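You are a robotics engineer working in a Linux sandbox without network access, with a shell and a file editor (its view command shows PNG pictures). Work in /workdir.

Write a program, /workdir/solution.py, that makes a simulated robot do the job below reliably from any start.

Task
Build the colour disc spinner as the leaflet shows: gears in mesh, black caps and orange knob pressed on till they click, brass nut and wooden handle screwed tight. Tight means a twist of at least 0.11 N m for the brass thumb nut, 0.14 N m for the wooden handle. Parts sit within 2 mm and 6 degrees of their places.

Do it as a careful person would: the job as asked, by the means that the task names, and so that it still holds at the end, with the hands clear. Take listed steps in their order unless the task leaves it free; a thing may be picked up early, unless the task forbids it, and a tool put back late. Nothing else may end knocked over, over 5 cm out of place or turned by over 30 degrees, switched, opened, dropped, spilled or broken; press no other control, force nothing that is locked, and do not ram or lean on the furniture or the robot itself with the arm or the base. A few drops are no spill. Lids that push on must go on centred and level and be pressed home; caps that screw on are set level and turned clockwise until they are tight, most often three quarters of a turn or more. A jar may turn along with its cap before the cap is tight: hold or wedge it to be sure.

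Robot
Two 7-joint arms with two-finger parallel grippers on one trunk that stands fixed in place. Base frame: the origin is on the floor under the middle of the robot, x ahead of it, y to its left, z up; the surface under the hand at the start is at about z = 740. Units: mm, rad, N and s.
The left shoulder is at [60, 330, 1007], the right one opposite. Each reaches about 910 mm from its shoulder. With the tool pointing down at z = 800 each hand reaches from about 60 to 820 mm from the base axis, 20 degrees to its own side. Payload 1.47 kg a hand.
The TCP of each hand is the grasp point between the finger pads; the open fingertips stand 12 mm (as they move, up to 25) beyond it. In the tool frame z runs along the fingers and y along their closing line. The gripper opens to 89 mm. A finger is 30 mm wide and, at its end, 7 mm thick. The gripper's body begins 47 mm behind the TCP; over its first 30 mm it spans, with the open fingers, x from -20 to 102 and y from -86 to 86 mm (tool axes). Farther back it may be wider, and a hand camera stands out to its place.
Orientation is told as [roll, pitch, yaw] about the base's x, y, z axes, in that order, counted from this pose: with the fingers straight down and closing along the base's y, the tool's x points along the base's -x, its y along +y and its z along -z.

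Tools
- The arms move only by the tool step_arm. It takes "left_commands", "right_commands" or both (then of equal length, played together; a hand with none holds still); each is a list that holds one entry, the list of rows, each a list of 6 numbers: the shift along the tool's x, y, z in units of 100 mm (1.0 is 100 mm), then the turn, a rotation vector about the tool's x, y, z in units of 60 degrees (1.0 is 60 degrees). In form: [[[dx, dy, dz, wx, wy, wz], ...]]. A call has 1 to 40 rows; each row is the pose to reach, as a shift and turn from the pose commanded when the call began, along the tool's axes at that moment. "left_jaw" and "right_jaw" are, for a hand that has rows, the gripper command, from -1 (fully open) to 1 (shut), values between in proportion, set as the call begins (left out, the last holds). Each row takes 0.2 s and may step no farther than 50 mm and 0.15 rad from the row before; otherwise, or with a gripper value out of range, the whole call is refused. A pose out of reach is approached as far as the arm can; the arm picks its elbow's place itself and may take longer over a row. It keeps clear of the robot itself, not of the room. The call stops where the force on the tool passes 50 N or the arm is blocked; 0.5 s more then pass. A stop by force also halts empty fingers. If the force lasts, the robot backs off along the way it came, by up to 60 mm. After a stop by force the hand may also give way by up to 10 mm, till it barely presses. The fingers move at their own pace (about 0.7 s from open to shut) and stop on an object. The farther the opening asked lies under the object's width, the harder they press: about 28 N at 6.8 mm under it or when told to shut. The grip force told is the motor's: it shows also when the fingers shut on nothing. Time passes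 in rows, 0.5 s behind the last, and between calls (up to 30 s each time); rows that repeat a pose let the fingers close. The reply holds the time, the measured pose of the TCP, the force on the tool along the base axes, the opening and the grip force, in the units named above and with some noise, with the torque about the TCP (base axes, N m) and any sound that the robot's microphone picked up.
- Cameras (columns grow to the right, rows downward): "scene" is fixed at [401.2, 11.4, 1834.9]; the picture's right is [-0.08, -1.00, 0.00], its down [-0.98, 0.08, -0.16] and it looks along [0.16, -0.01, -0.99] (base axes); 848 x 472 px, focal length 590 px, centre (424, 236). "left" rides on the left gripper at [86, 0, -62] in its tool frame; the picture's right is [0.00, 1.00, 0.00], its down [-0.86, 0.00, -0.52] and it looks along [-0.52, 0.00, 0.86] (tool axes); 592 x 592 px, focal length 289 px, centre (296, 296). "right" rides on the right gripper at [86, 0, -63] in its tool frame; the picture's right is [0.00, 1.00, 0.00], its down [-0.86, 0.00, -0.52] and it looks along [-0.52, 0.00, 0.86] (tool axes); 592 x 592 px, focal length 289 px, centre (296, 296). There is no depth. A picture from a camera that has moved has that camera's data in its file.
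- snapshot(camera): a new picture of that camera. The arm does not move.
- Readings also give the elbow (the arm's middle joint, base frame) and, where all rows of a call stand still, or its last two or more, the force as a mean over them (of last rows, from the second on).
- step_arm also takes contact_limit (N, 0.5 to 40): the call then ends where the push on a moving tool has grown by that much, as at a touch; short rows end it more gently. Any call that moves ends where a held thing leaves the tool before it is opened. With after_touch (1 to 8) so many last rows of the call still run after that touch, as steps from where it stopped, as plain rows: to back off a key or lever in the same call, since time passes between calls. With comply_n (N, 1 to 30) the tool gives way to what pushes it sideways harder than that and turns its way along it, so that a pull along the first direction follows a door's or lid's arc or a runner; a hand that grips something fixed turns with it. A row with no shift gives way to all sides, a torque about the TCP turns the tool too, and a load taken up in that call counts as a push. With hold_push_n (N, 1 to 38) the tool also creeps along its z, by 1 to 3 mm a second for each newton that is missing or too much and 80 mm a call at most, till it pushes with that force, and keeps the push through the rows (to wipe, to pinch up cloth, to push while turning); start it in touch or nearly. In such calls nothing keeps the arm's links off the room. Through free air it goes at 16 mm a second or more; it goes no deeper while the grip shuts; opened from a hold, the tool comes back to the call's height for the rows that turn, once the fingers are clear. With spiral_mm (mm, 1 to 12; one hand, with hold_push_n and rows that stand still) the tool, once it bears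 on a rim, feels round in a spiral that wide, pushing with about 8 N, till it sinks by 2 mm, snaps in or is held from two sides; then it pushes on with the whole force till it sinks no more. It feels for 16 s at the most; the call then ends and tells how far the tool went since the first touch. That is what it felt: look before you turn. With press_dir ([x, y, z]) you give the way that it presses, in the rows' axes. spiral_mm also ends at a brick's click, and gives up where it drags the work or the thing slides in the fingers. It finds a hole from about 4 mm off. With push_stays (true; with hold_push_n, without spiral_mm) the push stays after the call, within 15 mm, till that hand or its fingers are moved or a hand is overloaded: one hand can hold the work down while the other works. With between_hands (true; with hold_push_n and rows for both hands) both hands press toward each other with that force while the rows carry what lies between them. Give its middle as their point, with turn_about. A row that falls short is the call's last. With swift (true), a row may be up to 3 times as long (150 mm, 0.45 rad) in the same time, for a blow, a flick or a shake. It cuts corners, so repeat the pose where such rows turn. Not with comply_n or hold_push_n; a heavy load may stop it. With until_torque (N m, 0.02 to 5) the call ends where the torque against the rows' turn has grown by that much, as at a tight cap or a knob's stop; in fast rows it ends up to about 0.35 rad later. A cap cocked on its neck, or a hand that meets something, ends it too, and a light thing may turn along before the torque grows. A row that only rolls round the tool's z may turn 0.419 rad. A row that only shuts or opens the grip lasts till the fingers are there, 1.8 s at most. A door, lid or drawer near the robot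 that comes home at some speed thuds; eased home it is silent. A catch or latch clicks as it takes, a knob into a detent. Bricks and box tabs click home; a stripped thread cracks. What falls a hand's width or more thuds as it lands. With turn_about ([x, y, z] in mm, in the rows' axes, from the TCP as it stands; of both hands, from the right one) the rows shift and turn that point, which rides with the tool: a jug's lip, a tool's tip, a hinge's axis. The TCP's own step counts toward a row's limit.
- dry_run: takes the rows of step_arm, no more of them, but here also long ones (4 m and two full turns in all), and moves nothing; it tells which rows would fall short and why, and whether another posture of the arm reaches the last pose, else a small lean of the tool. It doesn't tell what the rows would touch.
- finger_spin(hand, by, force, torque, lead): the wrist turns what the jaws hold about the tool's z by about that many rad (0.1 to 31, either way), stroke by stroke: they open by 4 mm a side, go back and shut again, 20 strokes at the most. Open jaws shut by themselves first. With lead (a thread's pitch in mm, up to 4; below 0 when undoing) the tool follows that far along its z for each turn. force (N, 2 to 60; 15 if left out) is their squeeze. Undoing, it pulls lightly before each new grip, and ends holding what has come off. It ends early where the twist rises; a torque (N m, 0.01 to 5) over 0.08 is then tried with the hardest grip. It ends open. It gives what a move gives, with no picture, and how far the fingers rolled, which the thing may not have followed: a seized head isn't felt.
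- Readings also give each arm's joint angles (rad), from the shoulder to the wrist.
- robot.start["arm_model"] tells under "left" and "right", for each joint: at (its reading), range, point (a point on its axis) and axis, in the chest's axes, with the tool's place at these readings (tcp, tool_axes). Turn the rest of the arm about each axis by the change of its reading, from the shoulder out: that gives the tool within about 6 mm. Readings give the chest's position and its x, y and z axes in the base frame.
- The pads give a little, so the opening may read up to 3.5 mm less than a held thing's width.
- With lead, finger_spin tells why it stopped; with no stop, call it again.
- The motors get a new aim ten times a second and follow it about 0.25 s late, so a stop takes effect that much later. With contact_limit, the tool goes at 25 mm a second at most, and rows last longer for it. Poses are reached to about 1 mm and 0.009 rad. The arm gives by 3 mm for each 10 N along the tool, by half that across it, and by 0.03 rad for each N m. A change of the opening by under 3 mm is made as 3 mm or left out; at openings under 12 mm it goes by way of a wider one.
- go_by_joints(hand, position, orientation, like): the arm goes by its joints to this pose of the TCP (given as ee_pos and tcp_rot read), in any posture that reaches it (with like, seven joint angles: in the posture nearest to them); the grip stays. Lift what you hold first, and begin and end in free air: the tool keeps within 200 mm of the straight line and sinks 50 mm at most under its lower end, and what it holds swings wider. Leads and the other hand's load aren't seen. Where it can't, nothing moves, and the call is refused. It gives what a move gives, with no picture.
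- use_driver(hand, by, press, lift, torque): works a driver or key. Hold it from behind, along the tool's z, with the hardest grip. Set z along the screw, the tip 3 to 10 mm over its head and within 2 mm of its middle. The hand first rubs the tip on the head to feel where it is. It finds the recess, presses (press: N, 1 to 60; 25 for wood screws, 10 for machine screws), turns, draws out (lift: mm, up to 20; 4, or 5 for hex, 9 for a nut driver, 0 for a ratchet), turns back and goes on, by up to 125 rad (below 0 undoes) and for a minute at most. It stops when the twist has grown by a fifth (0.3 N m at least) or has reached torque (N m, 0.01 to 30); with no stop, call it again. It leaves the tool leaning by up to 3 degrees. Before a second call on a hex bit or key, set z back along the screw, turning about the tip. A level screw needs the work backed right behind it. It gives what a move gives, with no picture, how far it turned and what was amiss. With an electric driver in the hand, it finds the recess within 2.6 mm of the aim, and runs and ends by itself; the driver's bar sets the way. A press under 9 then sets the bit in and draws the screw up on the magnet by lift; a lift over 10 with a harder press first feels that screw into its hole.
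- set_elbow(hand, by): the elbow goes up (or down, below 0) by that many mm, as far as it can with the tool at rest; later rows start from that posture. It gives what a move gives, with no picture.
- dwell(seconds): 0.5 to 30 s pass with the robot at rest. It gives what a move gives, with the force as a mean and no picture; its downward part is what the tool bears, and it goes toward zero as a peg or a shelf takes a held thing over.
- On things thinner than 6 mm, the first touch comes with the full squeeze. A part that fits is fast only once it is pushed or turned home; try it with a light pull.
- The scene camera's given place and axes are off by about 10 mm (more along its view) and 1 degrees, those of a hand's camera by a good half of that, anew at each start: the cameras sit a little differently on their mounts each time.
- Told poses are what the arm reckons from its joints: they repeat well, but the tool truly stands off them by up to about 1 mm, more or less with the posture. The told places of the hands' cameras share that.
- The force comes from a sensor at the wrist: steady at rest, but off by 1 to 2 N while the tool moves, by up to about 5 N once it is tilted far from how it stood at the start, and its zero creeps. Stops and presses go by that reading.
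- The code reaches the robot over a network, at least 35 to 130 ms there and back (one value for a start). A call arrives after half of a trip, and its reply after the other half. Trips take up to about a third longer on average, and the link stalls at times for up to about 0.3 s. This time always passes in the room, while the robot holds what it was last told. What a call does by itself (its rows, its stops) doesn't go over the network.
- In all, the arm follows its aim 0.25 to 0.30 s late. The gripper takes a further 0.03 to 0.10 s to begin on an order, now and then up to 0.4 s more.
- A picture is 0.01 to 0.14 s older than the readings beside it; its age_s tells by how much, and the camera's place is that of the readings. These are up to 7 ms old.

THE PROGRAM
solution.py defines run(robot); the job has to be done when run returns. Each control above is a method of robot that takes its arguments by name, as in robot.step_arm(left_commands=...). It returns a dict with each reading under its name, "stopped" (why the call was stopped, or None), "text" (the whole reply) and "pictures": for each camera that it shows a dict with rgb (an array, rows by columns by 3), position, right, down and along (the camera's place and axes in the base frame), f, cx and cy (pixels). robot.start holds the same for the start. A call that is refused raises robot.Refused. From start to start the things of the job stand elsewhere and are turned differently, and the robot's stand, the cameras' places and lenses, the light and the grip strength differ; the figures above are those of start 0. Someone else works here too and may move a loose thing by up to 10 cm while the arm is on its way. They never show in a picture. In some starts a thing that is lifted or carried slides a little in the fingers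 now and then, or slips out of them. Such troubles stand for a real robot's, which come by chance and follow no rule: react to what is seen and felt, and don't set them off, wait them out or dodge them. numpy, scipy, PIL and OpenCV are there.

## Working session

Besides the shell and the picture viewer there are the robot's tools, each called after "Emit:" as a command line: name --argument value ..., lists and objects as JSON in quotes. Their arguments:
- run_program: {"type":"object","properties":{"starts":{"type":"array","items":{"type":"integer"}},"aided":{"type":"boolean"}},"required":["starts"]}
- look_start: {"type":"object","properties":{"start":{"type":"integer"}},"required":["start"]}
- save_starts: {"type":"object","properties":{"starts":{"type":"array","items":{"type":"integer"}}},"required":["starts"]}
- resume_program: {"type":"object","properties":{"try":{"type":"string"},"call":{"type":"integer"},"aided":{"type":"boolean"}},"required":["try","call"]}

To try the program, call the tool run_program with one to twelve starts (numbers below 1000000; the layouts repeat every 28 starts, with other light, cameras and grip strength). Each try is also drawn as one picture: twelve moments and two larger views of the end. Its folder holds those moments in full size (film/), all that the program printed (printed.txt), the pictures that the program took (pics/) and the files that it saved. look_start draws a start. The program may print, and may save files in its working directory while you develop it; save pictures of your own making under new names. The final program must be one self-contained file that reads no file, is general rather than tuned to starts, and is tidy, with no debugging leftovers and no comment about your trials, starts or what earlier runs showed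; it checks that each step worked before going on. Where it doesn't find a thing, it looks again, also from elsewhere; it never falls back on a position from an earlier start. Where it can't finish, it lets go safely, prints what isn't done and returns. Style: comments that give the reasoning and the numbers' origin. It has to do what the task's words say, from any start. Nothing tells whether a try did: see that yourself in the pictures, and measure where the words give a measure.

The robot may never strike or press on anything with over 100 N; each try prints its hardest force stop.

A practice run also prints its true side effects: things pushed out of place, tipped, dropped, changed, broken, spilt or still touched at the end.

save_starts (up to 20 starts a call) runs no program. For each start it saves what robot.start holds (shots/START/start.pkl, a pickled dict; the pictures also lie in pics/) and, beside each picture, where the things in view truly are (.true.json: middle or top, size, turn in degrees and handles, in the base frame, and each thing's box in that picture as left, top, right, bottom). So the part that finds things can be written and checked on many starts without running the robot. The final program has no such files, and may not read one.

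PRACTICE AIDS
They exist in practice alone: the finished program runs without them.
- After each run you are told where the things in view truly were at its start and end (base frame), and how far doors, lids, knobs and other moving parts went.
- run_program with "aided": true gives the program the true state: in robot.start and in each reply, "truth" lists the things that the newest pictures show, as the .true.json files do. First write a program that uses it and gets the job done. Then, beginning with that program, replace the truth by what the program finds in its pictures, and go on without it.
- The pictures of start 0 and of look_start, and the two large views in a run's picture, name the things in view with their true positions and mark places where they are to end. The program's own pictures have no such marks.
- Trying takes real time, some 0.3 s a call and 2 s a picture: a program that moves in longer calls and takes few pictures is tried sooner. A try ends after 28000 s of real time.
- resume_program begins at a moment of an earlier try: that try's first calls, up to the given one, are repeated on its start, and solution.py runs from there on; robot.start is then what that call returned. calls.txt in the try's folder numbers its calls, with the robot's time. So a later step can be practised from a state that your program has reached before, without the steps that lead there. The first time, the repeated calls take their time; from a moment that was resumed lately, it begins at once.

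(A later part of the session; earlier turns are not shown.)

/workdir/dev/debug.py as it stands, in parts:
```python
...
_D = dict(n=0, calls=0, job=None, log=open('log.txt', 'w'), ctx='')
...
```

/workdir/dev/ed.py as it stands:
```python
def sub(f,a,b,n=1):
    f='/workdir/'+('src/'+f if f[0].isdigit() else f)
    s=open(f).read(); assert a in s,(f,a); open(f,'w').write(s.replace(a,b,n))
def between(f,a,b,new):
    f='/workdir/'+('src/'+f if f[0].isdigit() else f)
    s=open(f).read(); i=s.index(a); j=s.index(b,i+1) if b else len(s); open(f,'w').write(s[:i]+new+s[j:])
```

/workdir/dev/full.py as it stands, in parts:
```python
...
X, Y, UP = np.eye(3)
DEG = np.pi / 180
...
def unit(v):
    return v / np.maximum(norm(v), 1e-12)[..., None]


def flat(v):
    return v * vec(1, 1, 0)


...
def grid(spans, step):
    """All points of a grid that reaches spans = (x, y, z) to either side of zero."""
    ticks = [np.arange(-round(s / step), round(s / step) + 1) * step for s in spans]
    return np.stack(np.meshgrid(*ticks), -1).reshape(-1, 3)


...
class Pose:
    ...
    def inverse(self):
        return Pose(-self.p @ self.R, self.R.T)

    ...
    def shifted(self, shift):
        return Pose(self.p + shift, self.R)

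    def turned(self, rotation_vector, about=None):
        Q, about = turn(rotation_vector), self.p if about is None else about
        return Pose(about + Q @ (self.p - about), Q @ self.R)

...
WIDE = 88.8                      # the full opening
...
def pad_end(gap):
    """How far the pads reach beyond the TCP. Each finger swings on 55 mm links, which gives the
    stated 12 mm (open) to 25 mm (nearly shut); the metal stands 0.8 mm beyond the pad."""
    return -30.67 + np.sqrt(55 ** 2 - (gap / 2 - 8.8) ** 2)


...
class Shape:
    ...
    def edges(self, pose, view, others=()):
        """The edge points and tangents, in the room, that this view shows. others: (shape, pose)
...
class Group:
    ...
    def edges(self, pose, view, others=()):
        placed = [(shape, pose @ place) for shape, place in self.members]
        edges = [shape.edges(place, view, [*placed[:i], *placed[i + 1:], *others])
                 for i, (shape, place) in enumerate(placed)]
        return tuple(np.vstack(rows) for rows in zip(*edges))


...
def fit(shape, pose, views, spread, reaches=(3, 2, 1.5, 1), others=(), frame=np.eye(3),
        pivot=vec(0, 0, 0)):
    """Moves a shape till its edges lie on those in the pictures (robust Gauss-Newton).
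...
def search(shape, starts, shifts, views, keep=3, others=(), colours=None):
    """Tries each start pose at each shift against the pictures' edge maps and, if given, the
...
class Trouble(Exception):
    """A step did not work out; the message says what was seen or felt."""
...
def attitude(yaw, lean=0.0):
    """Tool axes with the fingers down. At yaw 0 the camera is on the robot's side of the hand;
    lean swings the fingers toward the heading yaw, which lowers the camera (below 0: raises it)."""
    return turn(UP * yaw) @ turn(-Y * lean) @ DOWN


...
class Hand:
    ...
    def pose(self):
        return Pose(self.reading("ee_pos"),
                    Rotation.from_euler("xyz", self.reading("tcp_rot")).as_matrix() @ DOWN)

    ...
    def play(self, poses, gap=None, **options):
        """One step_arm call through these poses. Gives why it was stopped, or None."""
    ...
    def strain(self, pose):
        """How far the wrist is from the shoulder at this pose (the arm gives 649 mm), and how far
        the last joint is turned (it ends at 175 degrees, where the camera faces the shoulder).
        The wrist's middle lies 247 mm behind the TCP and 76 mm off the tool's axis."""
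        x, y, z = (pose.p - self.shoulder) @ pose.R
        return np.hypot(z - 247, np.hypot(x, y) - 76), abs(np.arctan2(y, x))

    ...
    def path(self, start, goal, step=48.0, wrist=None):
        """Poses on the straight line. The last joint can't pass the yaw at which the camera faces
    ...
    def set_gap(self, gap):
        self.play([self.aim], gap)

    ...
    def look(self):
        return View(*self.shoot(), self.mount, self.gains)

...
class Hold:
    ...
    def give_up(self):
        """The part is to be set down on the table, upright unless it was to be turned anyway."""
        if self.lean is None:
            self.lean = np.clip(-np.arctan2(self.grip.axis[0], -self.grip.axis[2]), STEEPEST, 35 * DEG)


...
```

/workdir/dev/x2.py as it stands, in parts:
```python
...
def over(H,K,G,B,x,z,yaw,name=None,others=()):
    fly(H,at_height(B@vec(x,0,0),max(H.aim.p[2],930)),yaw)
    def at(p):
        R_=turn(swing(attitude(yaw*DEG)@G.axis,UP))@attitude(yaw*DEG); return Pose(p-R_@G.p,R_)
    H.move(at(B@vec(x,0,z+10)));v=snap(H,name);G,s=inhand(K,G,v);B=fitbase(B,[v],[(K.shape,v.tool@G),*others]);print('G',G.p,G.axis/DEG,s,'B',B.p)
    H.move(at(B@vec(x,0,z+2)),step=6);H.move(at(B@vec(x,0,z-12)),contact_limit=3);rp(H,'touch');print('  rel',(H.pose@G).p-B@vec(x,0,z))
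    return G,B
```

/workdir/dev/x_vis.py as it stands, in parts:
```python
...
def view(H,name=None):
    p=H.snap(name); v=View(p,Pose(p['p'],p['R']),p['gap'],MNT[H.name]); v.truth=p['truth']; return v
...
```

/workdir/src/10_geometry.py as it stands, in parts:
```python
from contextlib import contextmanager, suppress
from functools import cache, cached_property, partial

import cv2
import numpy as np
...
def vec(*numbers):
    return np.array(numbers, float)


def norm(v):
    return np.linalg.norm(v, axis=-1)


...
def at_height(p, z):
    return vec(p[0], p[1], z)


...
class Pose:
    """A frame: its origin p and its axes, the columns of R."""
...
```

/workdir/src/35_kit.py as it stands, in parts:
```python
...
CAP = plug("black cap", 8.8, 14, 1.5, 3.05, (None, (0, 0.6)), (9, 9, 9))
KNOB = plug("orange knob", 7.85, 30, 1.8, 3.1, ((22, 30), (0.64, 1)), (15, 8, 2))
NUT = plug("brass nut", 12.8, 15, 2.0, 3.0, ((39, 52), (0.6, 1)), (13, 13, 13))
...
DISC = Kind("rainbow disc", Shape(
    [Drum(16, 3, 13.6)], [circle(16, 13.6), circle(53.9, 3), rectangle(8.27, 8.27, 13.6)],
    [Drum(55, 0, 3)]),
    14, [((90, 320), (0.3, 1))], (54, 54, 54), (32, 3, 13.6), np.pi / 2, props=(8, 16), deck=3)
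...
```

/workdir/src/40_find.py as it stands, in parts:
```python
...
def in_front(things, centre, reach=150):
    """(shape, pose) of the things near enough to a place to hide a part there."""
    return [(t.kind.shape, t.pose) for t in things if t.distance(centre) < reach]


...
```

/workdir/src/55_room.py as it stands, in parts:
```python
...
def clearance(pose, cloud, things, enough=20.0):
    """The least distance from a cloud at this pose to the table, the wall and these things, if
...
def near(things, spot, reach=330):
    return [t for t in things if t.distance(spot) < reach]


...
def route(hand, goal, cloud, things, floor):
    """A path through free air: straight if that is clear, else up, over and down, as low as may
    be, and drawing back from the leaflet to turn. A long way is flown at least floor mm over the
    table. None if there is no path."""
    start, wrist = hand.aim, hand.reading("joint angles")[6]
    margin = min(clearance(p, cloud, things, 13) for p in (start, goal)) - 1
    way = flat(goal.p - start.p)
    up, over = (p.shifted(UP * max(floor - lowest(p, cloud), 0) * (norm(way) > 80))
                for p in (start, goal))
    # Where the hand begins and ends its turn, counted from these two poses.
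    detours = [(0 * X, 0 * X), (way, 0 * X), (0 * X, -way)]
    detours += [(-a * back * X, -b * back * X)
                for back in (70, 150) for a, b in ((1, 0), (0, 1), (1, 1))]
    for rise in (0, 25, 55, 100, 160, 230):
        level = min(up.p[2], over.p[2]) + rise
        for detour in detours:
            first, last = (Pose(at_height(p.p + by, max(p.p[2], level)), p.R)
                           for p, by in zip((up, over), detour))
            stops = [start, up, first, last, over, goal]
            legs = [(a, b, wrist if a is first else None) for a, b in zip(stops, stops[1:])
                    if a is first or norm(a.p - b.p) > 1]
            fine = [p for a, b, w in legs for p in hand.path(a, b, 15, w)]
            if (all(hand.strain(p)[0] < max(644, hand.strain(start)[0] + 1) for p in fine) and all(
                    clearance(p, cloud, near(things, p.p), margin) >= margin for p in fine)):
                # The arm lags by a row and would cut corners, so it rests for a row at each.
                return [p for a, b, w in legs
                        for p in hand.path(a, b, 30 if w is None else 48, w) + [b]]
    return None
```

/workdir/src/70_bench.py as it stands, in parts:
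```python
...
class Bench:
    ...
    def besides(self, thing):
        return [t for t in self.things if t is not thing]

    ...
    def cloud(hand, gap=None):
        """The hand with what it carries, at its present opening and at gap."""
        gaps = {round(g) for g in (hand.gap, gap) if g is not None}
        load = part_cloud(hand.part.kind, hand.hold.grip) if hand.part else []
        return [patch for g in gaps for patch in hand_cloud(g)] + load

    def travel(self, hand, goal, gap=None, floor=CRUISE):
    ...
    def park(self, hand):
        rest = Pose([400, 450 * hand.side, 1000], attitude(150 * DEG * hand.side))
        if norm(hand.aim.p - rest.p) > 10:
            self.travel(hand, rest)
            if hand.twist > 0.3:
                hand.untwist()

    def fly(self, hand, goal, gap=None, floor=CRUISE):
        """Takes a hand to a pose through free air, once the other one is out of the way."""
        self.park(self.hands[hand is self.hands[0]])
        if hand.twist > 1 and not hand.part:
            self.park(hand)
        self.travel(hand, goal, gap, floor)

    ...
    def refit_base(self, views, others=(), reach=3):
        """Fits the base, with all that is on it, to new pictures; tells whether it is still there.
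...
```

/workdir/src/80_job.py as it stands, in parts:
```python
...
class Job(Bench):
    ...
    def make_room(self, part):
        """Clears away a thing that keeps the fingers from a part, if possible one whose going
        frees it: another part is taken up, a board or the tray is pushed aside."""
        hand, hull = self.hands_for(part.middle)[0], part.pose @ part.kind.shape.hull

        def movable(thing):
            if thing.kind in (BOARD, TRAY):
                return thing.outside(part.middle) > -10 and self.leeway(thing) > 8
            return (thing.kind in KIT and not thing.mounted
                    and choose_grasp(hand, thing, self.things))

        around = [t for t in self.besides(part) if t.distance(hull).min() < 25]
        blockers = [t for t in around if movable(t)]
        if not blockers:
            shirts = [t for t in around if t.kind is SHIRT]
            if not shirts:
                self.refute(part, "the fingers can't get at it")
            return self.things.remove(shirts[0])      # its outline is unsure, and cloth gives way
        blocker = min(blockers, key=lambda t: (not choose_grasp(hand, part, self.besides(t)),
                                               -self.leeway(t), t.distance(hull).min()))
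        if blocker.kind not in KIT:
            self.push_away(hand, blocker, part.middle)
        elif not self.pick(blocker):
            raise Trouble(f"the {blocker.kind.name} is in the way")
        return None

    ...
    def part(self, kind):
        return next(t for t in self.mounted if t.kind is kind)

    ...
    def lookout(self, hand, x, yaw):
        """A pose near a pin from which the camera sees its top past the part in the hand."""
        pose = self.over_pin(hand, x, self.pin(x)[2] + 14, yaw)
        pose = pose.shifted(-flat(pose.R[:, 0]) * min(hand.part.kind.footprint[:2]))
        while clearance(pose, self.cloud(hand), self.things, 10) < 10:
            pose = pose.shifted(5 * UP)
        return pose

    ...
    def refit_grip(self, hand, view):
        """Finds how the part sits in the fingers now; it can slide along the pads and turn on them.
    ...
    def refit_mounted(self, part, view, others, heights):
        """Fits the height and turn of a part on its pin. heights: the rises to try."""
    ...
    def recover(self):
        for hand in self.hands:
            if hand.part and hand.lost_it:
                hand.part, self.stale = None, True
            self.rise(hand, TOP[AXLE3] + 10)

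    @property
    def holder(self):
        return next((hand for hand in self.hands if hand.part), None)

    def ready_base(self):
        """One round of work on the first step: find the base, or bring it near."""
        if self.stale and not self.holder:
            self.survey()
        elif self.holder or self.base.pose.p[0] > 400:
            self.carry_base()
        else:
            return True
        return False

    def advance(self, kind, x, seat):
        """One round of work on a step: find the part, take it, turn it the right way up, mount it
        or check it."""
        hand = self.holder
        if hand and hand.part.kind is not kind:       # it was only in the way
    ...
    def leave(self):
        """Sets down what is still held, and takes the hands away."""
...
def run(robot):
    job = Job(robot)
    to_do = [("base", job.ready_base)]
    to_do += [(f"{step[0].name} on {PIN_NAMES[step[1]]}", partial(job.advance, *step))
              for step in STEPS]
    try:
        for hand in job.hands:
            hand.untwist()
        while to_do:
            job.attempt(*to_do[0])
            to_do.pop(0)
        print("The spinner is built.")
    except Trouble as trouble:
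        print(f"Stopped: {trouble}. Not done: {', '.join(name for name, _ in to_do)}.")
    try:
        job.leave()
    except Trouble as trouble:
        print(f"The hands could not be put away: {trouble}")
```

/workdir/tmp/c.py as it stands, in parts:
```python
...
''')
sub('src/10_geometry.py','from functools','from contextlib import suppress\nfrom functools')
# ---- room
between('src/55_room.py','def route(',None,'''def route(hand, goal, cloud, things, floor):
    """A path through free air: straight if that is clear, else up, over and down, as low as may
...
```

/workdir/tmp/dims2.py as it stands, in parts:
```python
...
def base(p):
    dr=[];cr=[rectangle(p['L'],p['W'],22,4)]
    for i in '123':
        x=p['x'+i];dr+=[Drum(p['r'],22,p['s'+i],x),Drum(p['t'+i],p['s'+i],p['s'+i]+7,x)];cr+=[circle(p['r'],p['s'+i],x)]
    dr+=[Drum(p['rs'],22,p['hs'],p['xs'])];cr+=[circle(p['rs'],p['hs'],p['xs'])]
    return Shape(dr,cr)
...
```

```bash
cd /workdir && dev/py tmp/grip2.py
```

```text
('019_start0', 87) green pinion true (array([ 0.5, -0. ,  4.5]), 0) s 0.56 [ 0.5 -0.   4.2] [-1.4 -0.   5.9] 0.2
('019_start0', 96) red crank ge true (array([ 0.3, -0.8, -1. ]), 0) s 0.38 [0.2 0.  0.1] [ 0.7  0.  -0.4] 0.1
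('019_start3', 49) yellow doubl true (array([0.3, 0.1, 1.4]), 0) s 0.75 [0.5 0.  1.6] [-0.7  0.   2.9] 0.4
('019_start14', 61) yellow doubl true (array([0.3, 0.2, 1. ]), 0) s 0.38 [0.5 0.  1.8] [-0.7  0.   3. ] 1.6
('019_start14', 71) red crank ge true (array([1.3, 0.1, 3.7]), 0) s 0.77 [0.5 0.  5.2] [0.1 0.  5.6] 0.2
('019_start14', 91) orange knob true (array([ 0.2,  0.6, -2.1]), 0) s 0.49 [-0.5 -0.  -1.5] [ 0.5 -0.  -2.2] 0.2
('020_start8', 51) short white  true (array([-0.1, -0.3, -1.9]), 0) s 0.58 [-0.5 -0.  -1.7] [-1.   0.  -1.1] 0.3
('020_start8', 85) green pinion true (array([ 0.9, -0.7,  0.2]), 0) s 0.42 [ 0.1 -0.   0.1] [-1.4 -0.   1.4] 0.6
('020_start11', 53) green pinion true (array([-0.1,  0.4,  0.1]), 1) s 0.43 [ 0.3 -0.1  0.3] [-0.9 -0.1  1.3] 0.5
('021_start2', 139) rainbow disc true (array([-0.1,  1.3,  4.4]), 0) s 0.81 [ 0.5 -0.   3.8] [ 0.2 -0.   4. ] 0.1
('021_start4', 49) tall grey sp true (array([ 0.6,  0.8, 11. ]), 0) s 0.66 [ 0.5  0.  11.6] [-1.5 -0.  13.2] 0.2
('021_start7', 120) green pinion true (array([ 0.6, -0.5,  0.8]), 1) s 0.41 [0.2 0.1 0.2] [-0.3  0.1  0.6] 0.3
('021_start10', 25) wooden handl true (array([ 0.9, -0.8,  2.9]), 0) s 0.56 [0.5 0.1 3.9] [0.5 0.  3.9] 0.3
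('021_start19', 25) wooden handl true (array([-1. ,  0.4,  3. ]), 0) s 0.56 [0.3 0.  0.4] [ 1.4  0.  -0.5] 0.2
('021_start19', 30) tall grey sp true (array([ 0.7,  0.4, -2.7]), 0) s 0.74 [-0.5 -0.  -1.7] [-2.2 -0.  -0.4] 0.2
('021_start19', 120) brass nut true (array([0. , 0.7, 4. ]), 0) s 0.59 [0.5 0.  3.4] [-1.3  0.   5.1] 0.4
('021_start25', 31) tall grey sp true (array([ 2.5, -0.6, -2.1]), 1) s 0.76 [-0.1  0.  -0.1] [ 0.1  0.  -0.3] 0.1
('021_start25', 54) green pinion true (array([-0.2, -0. , -0.3]), 1) s 0.38 [-0.1 -0.  -0.1] [-0.8 -0.   0.4] 0.4
('022_start4', 121) green pinion true (array([1.8, 0. , 4.7]), 1) s 0.51 [ 0.5 -0.   4.8] [ 0.5 -0.   4.9] 0.2
('022_start4', 130) red crank ge true (array([1.4, 0.4, 6.1]), 1) s 0.74 [0.5 0.  7.4] [0.6 0.  7.3] 0.3
('022_start4', 168) orange knob true (array([ 0.1, -1. ,  0.6]), 0) s 0.44 [0.1 0.1 0.1] [ 1.3  0.1 -0.9] 0.1
('022_start4', 172) orange knob true (array([ 0. , -1.1, -0.1]), 1) s 0.45 [0.1 0.  0.1] [ 1.3  0.  -0.9] 0.1
('022_start6', 64) short white  true (array([-1.2, -0.6, -1.1]), 9) s 0.43 [-0.5  0.1 -1.4] [-1.8  0.1 -0.3] 0.3
('022_start13', 137) brass nut true (array([ 0. , -0.2,  2.2]), 0) s 0.51 [ 0.5 -0.   1.7] [ 0.6 -0.   1.6] 0.2
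('022_start15', 111) green pinion true (array([-0.2,  0. ,  0.3]), 1) s 0.42 [-0.  -0.1 -0.1] [-0.8 -0.1  0.5] 0.3
('022_start15', 132) black cap true (array([-0.3,  0.5,  5.5]), 0) s 0.66 [0.5 0.1 4.6] [0.1 0.1 5. ] 0.3
('022_start16', 41) short white  true (array([ 2.2,  0.2, -2.6]), 3) s 0.67 [-0. -0. -0.] [ 0.5 -0.  -0.5] 0.1
('022_start18', 53) green pinion true (array([-0.5,  0.5,  0.1]), 1) s 0.45 [ 0.1 -0.2  0.2] [-1.6 -0.2  1.4] 0.4
('022_start20', 57) wooden handl true (array([ 0.8,  0.1, -0.4]), 1) s 0.42 [0.  0.2 0. ] [ 0.1  0.2 -0.1] 0.2
('022_start20', 119) black cap true (array([ 0.4, -0.3,  4.7]), 0) s 0.64 [0.5 0.1 4.8] [0.5 0.1 4.8] 0.3
[-0.22  0.    0.19] [0.45 0.45 0.49] [-0.21 -0.    0.15] [0.8  0.45 0.76]
yellow double gear [-0.17 -0.    0.63] [0.24 0.03 0.3 ]
tall grey spacer [-1.81  0.02  1.86] [0.58 0.1  0.57]
orange knob [ 0.85  0.01 -0.63] [0.52 0.04 0.36]
brass nut [-0.79  0.    0.69] [0.89 0.06 0.76]
rainbow disc [ 0.39  0.01 -0.01] [0.27 0.03 0.17]
wooden handle [ 0.41 -0.01 -0.04] [0.65 0.1  0.73]
red crank gear [ 0.08 -0.01  0.34] [0.35 0.05 0.3 ]
black cap [ 0.28  0.02 -0.02] [0.4  0.02 0.39]
green pinion [-1.09 -0.01  1.25] [0.57 0.09 0.55]
short white spacer [-1.56 -0.    1.67] [0.64 0.08 0.76]
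```

```bash
cd /workdir && cat > tmp/e.py <<'EOF'
from ed import *
K='35_kit.py';F='40_find.py';B='70_bench.py';J='80_job.py'
between(J,'''    def refit_grip(self, hand, view):''','''    def refit_mounted(''','''    def refit_grip(self, hand, view):
        """Finds how the part sits in the fingers now. One picture tells distance poorly, so only
        its shift across the line of sight counts. Half a millimetre of that can be the grasp's
        error to the side; the rest is a slide along the pads, where its weight pulls."""
        kind, hold = hand.part.kind, hand.hold
        held, pivot, closing = view.tool @ hold.grip, UP * (kind.grip_to - 4), view.tool.R[:, 1]
        sight = unit(held @ pivot - view.camera.p)
        across = unit(np.cross(closing, sight))
        spins = [held.turned(held.axis * a * DEG) for a in ((0, -3, 3) if kind.period else (0,))]
        found = search(kind.shape, spins, grid((16, 3, 0), 0.7)[:, :2] @ [UP, sight], [view])
        free = 0.05 if kind.period else 1e-3
        result = max((fit(kind.shape, pose, [view], [2, 0.2, 2, free, 0.004, free], (2, 1.5, 1), (),
                          np.c_[across, closing, sight], pivot) for pose in spins + found),
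                     key=lambda f: f.score)
        if result.score < 0.25:
            hold.give_up()
            raise Trouble("it doesn't sit in the fingers as it was taken")
        seen, side = result.pose @ pivot - held @ pivot, unit(flat(across))
        aside = side * np.clip((seen @ across) * (across @ side), -0.5, 0.5)
        rise = (seen - aside) @ across / across[2]
        spare = pad_end(hold.width) - (hold.grip @ (UP * kind.grip_to))[2] - 5
        hold.grip = view.tool.inverse() @ result.pose.shifted(
            aside + rise * UP + closing * (seen @ closing) - seen)
        if not -max(spare, 2.5) < rise < 2.5:         # the pads should keep 5 mm of it
            hold.give_up()
            raise Trouble(f"it has slid by {abs(rise):.0f} mm in the fingers")

''')
EOF
dev/py tmp/e.py; for r in 022_start15 022_start17; do grep -B7 -A3 -m1 "no free way" runs/$r/log.txt | cut -c1-240; done
```

```text
[ 628.2 #305]       view 96 take
[ 628.2 #305]       hoverfit [-0.12 -0.31  0.02] s=0.78 weakest 0.84
[ 629.2 #306]       step l 1  [819.3 368.  805.1] [   0.    14.8 -135. ] gap 34.6 F [ 0.2  0.3 -0.2] q [ 0.2  1.3 -0.7  0.7  0.5  1.1  0.6] E [ 294. 1056.]  
[ 631.5 #307]       step l 9 {'contact_limit': 5} [818.9 368.2 770.5] [   0.1   14.8 -135. ] gap 34.6 F [ 0.1  0.2 -0.3] q [ 0.2  1.3 -0.7  0.7  0.5  1.   0.7] E [ 293. 1042.]  
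[ 632.5 #308]       step l 1  [819.  368.3 770.5] [   0.1   14.8 -135. ] gap 20.2 F [ 0.2  0.1 -0.2] q [ 0.2  1.3 -0.7  0.7  0.5  1.   0.7] E [ 293. 1042.]  
[ 634.1 #309]       step l 5  [819.1 367.9 814.9] [   0.1   14.8 -135. ] gap 20.2 F [-0.1  0.  -0.6] q [ 0.2  1.2 -0.7  0.7  0.5  1.1  0.7] E [ 295. 1061.]  
[ 634.1 #309] stage {}
[ 634.1 #309]   !! stage the left hand finds no free way to [369. 255. 800.]
[ 635.8 #310]       step l 5  [819.  368.3 885.6] [  -0.1   14.7 -135. ] gap 20.2 F [ 0.2 -0.3 -0.4] q [ 0.1  1.3 -0.7  0.4  0.5  1.3  0.7] E [ 322. 1057.]  
[ 635.8 #310] stage {}
[ 642.4 #311]       step l 30  [324.3 255.  801.3] [ 0.2 15.  80. ] gap 20.2 F [-0.1  0.  -0.3] q [ 0.7 -0.4 -0.7  2.9  0.1  0.5 -1.7] E [ 400. 1295.]  
[ 574.2 #252]       view 72 take
[ 574.2 #252]       hoverfit [-0.33 -0.05 -0.31] s=0.86 weakest 0.83
[ 575.5 #253]       step l 1  [785.  413.1 826.4] [  0.2   5.3 150.2] gap 38.0 F [ 0.5 -0.7  0.6] q [-0.1  1.1 -0.2  0.7  0.2  1.2 -0.7] E [ 356. 1088.]  
[ 577.9 #254]       step l 9 {'contact_limit': 5} [785.1 413.2 790.7] [  0.2   5.3 150.2] gap 38.0 F [ 0.6 -1.   0.6] q [-0.1  1.2 -0.2  0.8  0.2  1.2 -0.7] E [ 356. 1078.]  
[ 578.8 #255]       step l 1  [785.2 413.2 791.1] [  0.2   5.3 150. ] gap 23.6 F [ 0.3 -0.6  0.4] q [-0.1  1.2 -0.2  0.8  0.2  1.2 -0.7] E [ 356. 1078.]  
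[ 580.4 #256]       step l 5  [785.7 413.7 836. ] [  0.1   5.2 150. ] gap 23.6 F [ 0.3 -1.  -0.1] q [-0.1  1.1 -0.2  0.7  0.2  1.3 -0.7] E [ 358. 1088.]  
[ 580.4 #256] stage {}
[ 580.4 #256]   !! stage the left hand finds no free way to [371. 266. 806.]
[ 582.0 #257]       step l 4  [784.6 413.4 891.1] [  0.2   5.2 150. ] gap 23.6 F [ 0.3 -0.4 -0.5] q [-0.1  1.2 -0.2  0.4  0.2  1.5 -0.7] E [ 366. 1071.]  
[ 582.0 #257] stage {}
[ 586.2 #258]       step l 17  [325.4 266.4 806.2] [ 0.   4.8 79.9] gap 23.6 F [ 0.3 -0.9 -0.2] q [ 0.2 -0.4 -0.   2.9  0.1  0.6 -1.7] E [ 344. 1300.]  
```

```bash
cd /workdir && cat > tmp/e.py <<'EOF'
from ed import *
K='35_kit.py';F='40_find.py';B='70_bench.py';J='80_job.py';R='55_room.py'
sub('10_geometry.py','''from functools import cache, cached_property, partial
''','''from functools import cache, cached_property, partial
from itertools import product
''')
between(R,'''    for rise in (0, 25, 55, 100, 160, 230):''','''    return None''','''    # At the end of its reach the arm can't rise straight, and has to draw back as it goes up.
    for rise, ends, detour in product((0, 25, 55, 100, 160, 230), ((up, over), (start, goal)), detours):
        level = min(up.p[2], over.p[2]) + rise
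        first, last = (Pose(at_height(p.p + by, max(p.p[2], level)), p.R)
                       for p, by in zip((up, over), detour))
        stops = [start, ends[0], first, last, ends[1], goal]
        legs = [(a, b, wrist if a is first else None) for a, b in zip(stops, stops[1:])
                if a is first or norm(a.p - b.p) > 1]
        fine = [p for a, b, w in legs for p in hand.path(a, b, 15, w)]
        if (all(hand.strain(p)[0] < max(644, hand.strain(start)[0] + 1) for p in fine)
                and all(clearance(p, cloud, near(things, p.p), margin) >= margin for p in fine)):
            # The arm lags by a row and would cut corners, so it rests for a row at each.
            return [p for a, b, w in legs for p in hand.path(a, b, 30 if w is None else 48, w) + [b]]
''')
sub(J,'''        for hand in self.hands:
            self.park(hand)


def run(robot):''','''        for hand in self.hands:
            self.park(hand)

    def look_over(self):
        """Takes the hands to where they see the spinner from both ends, well clear of it. Gives
        the parts that should show from there and don't."""
        views = []
        for hand in self.hands:
            self.travel(hand, Pose(at_height(self.base.pose.p, 900) + 270 * hand.side * Y,
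                                   attitude(-90 * DEG * hand.side, 10 * DEG)), WIDE)
            views.append(hand.look())
        self.refit_base(views)
        return [part for part in self.mounted if not self.shows(part, views)]

    def shows(self, part, views):
        others = in_front(self.besides(part), part.middle)
        count = sum(len(part.kind.shape.edges(part.pose, view, others)[0]) for view in views)
        result = fit(part.kind.shape, part.pose, views, [0.5, 0.5, 0.5, 0.01, 0.01, 0.1], others=others)
        print(part.kind.name, count, round(result.score, 2), (result.pose.p - part.pose.p).round(1))
        return True


def run(robot):''')
sub(J,'''        job.leave()
''','''        job.leave()
        if not to_do:
            job.look_over()
''')
EOF
dev/py tmp/e.py
cat > dev/x_drop.py <<'EOF'

# ======== DEV ONLY: lets go of parts over the assembly, to practise finding them ========
_rng = np.random.default_rng(int(_time.time() * 1000) % 2**31)
_todo = [k for k in (CAP, KNOB, DISC, NUT) if _rng.random() < 0.75]
_aim = Job.aim_at
def aim_at(self, hand, x, yaw):
    kind = hand.part.kind
    if kind in _todo:
        _todo.remove(kind)
        pose = self.lookout(hand, x, yaw).shifted(vec(_rng.uniform(-35, 35), _rng.uniform(-50, 5), 0))
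        while clearance(pose, self.cloud(hand, hand.hold.width + 14), self.things, 12) < 12:
            pose = pose.shifted(5 * UP)
        self.fly(hand, pose)
        hand.set_gap(hand.hold.width + 14)
        hand.play([hand.aim] * 5)
        hand.part, self.stale = None, True
        hand.look()
        raise Trouble(f"TEST DROP at {pose.p.round()} -> " + str([(q['centre'], q['tilt']) for q in _D['truth'] if kind.name.split()[-1] in q['name'] and 'board' not in q['name']]))
    return _aim(self, hand, x, yaw)
Job.aim_at = aim_at
EOF
dev/mk.sh
```

```text
(no output)
```

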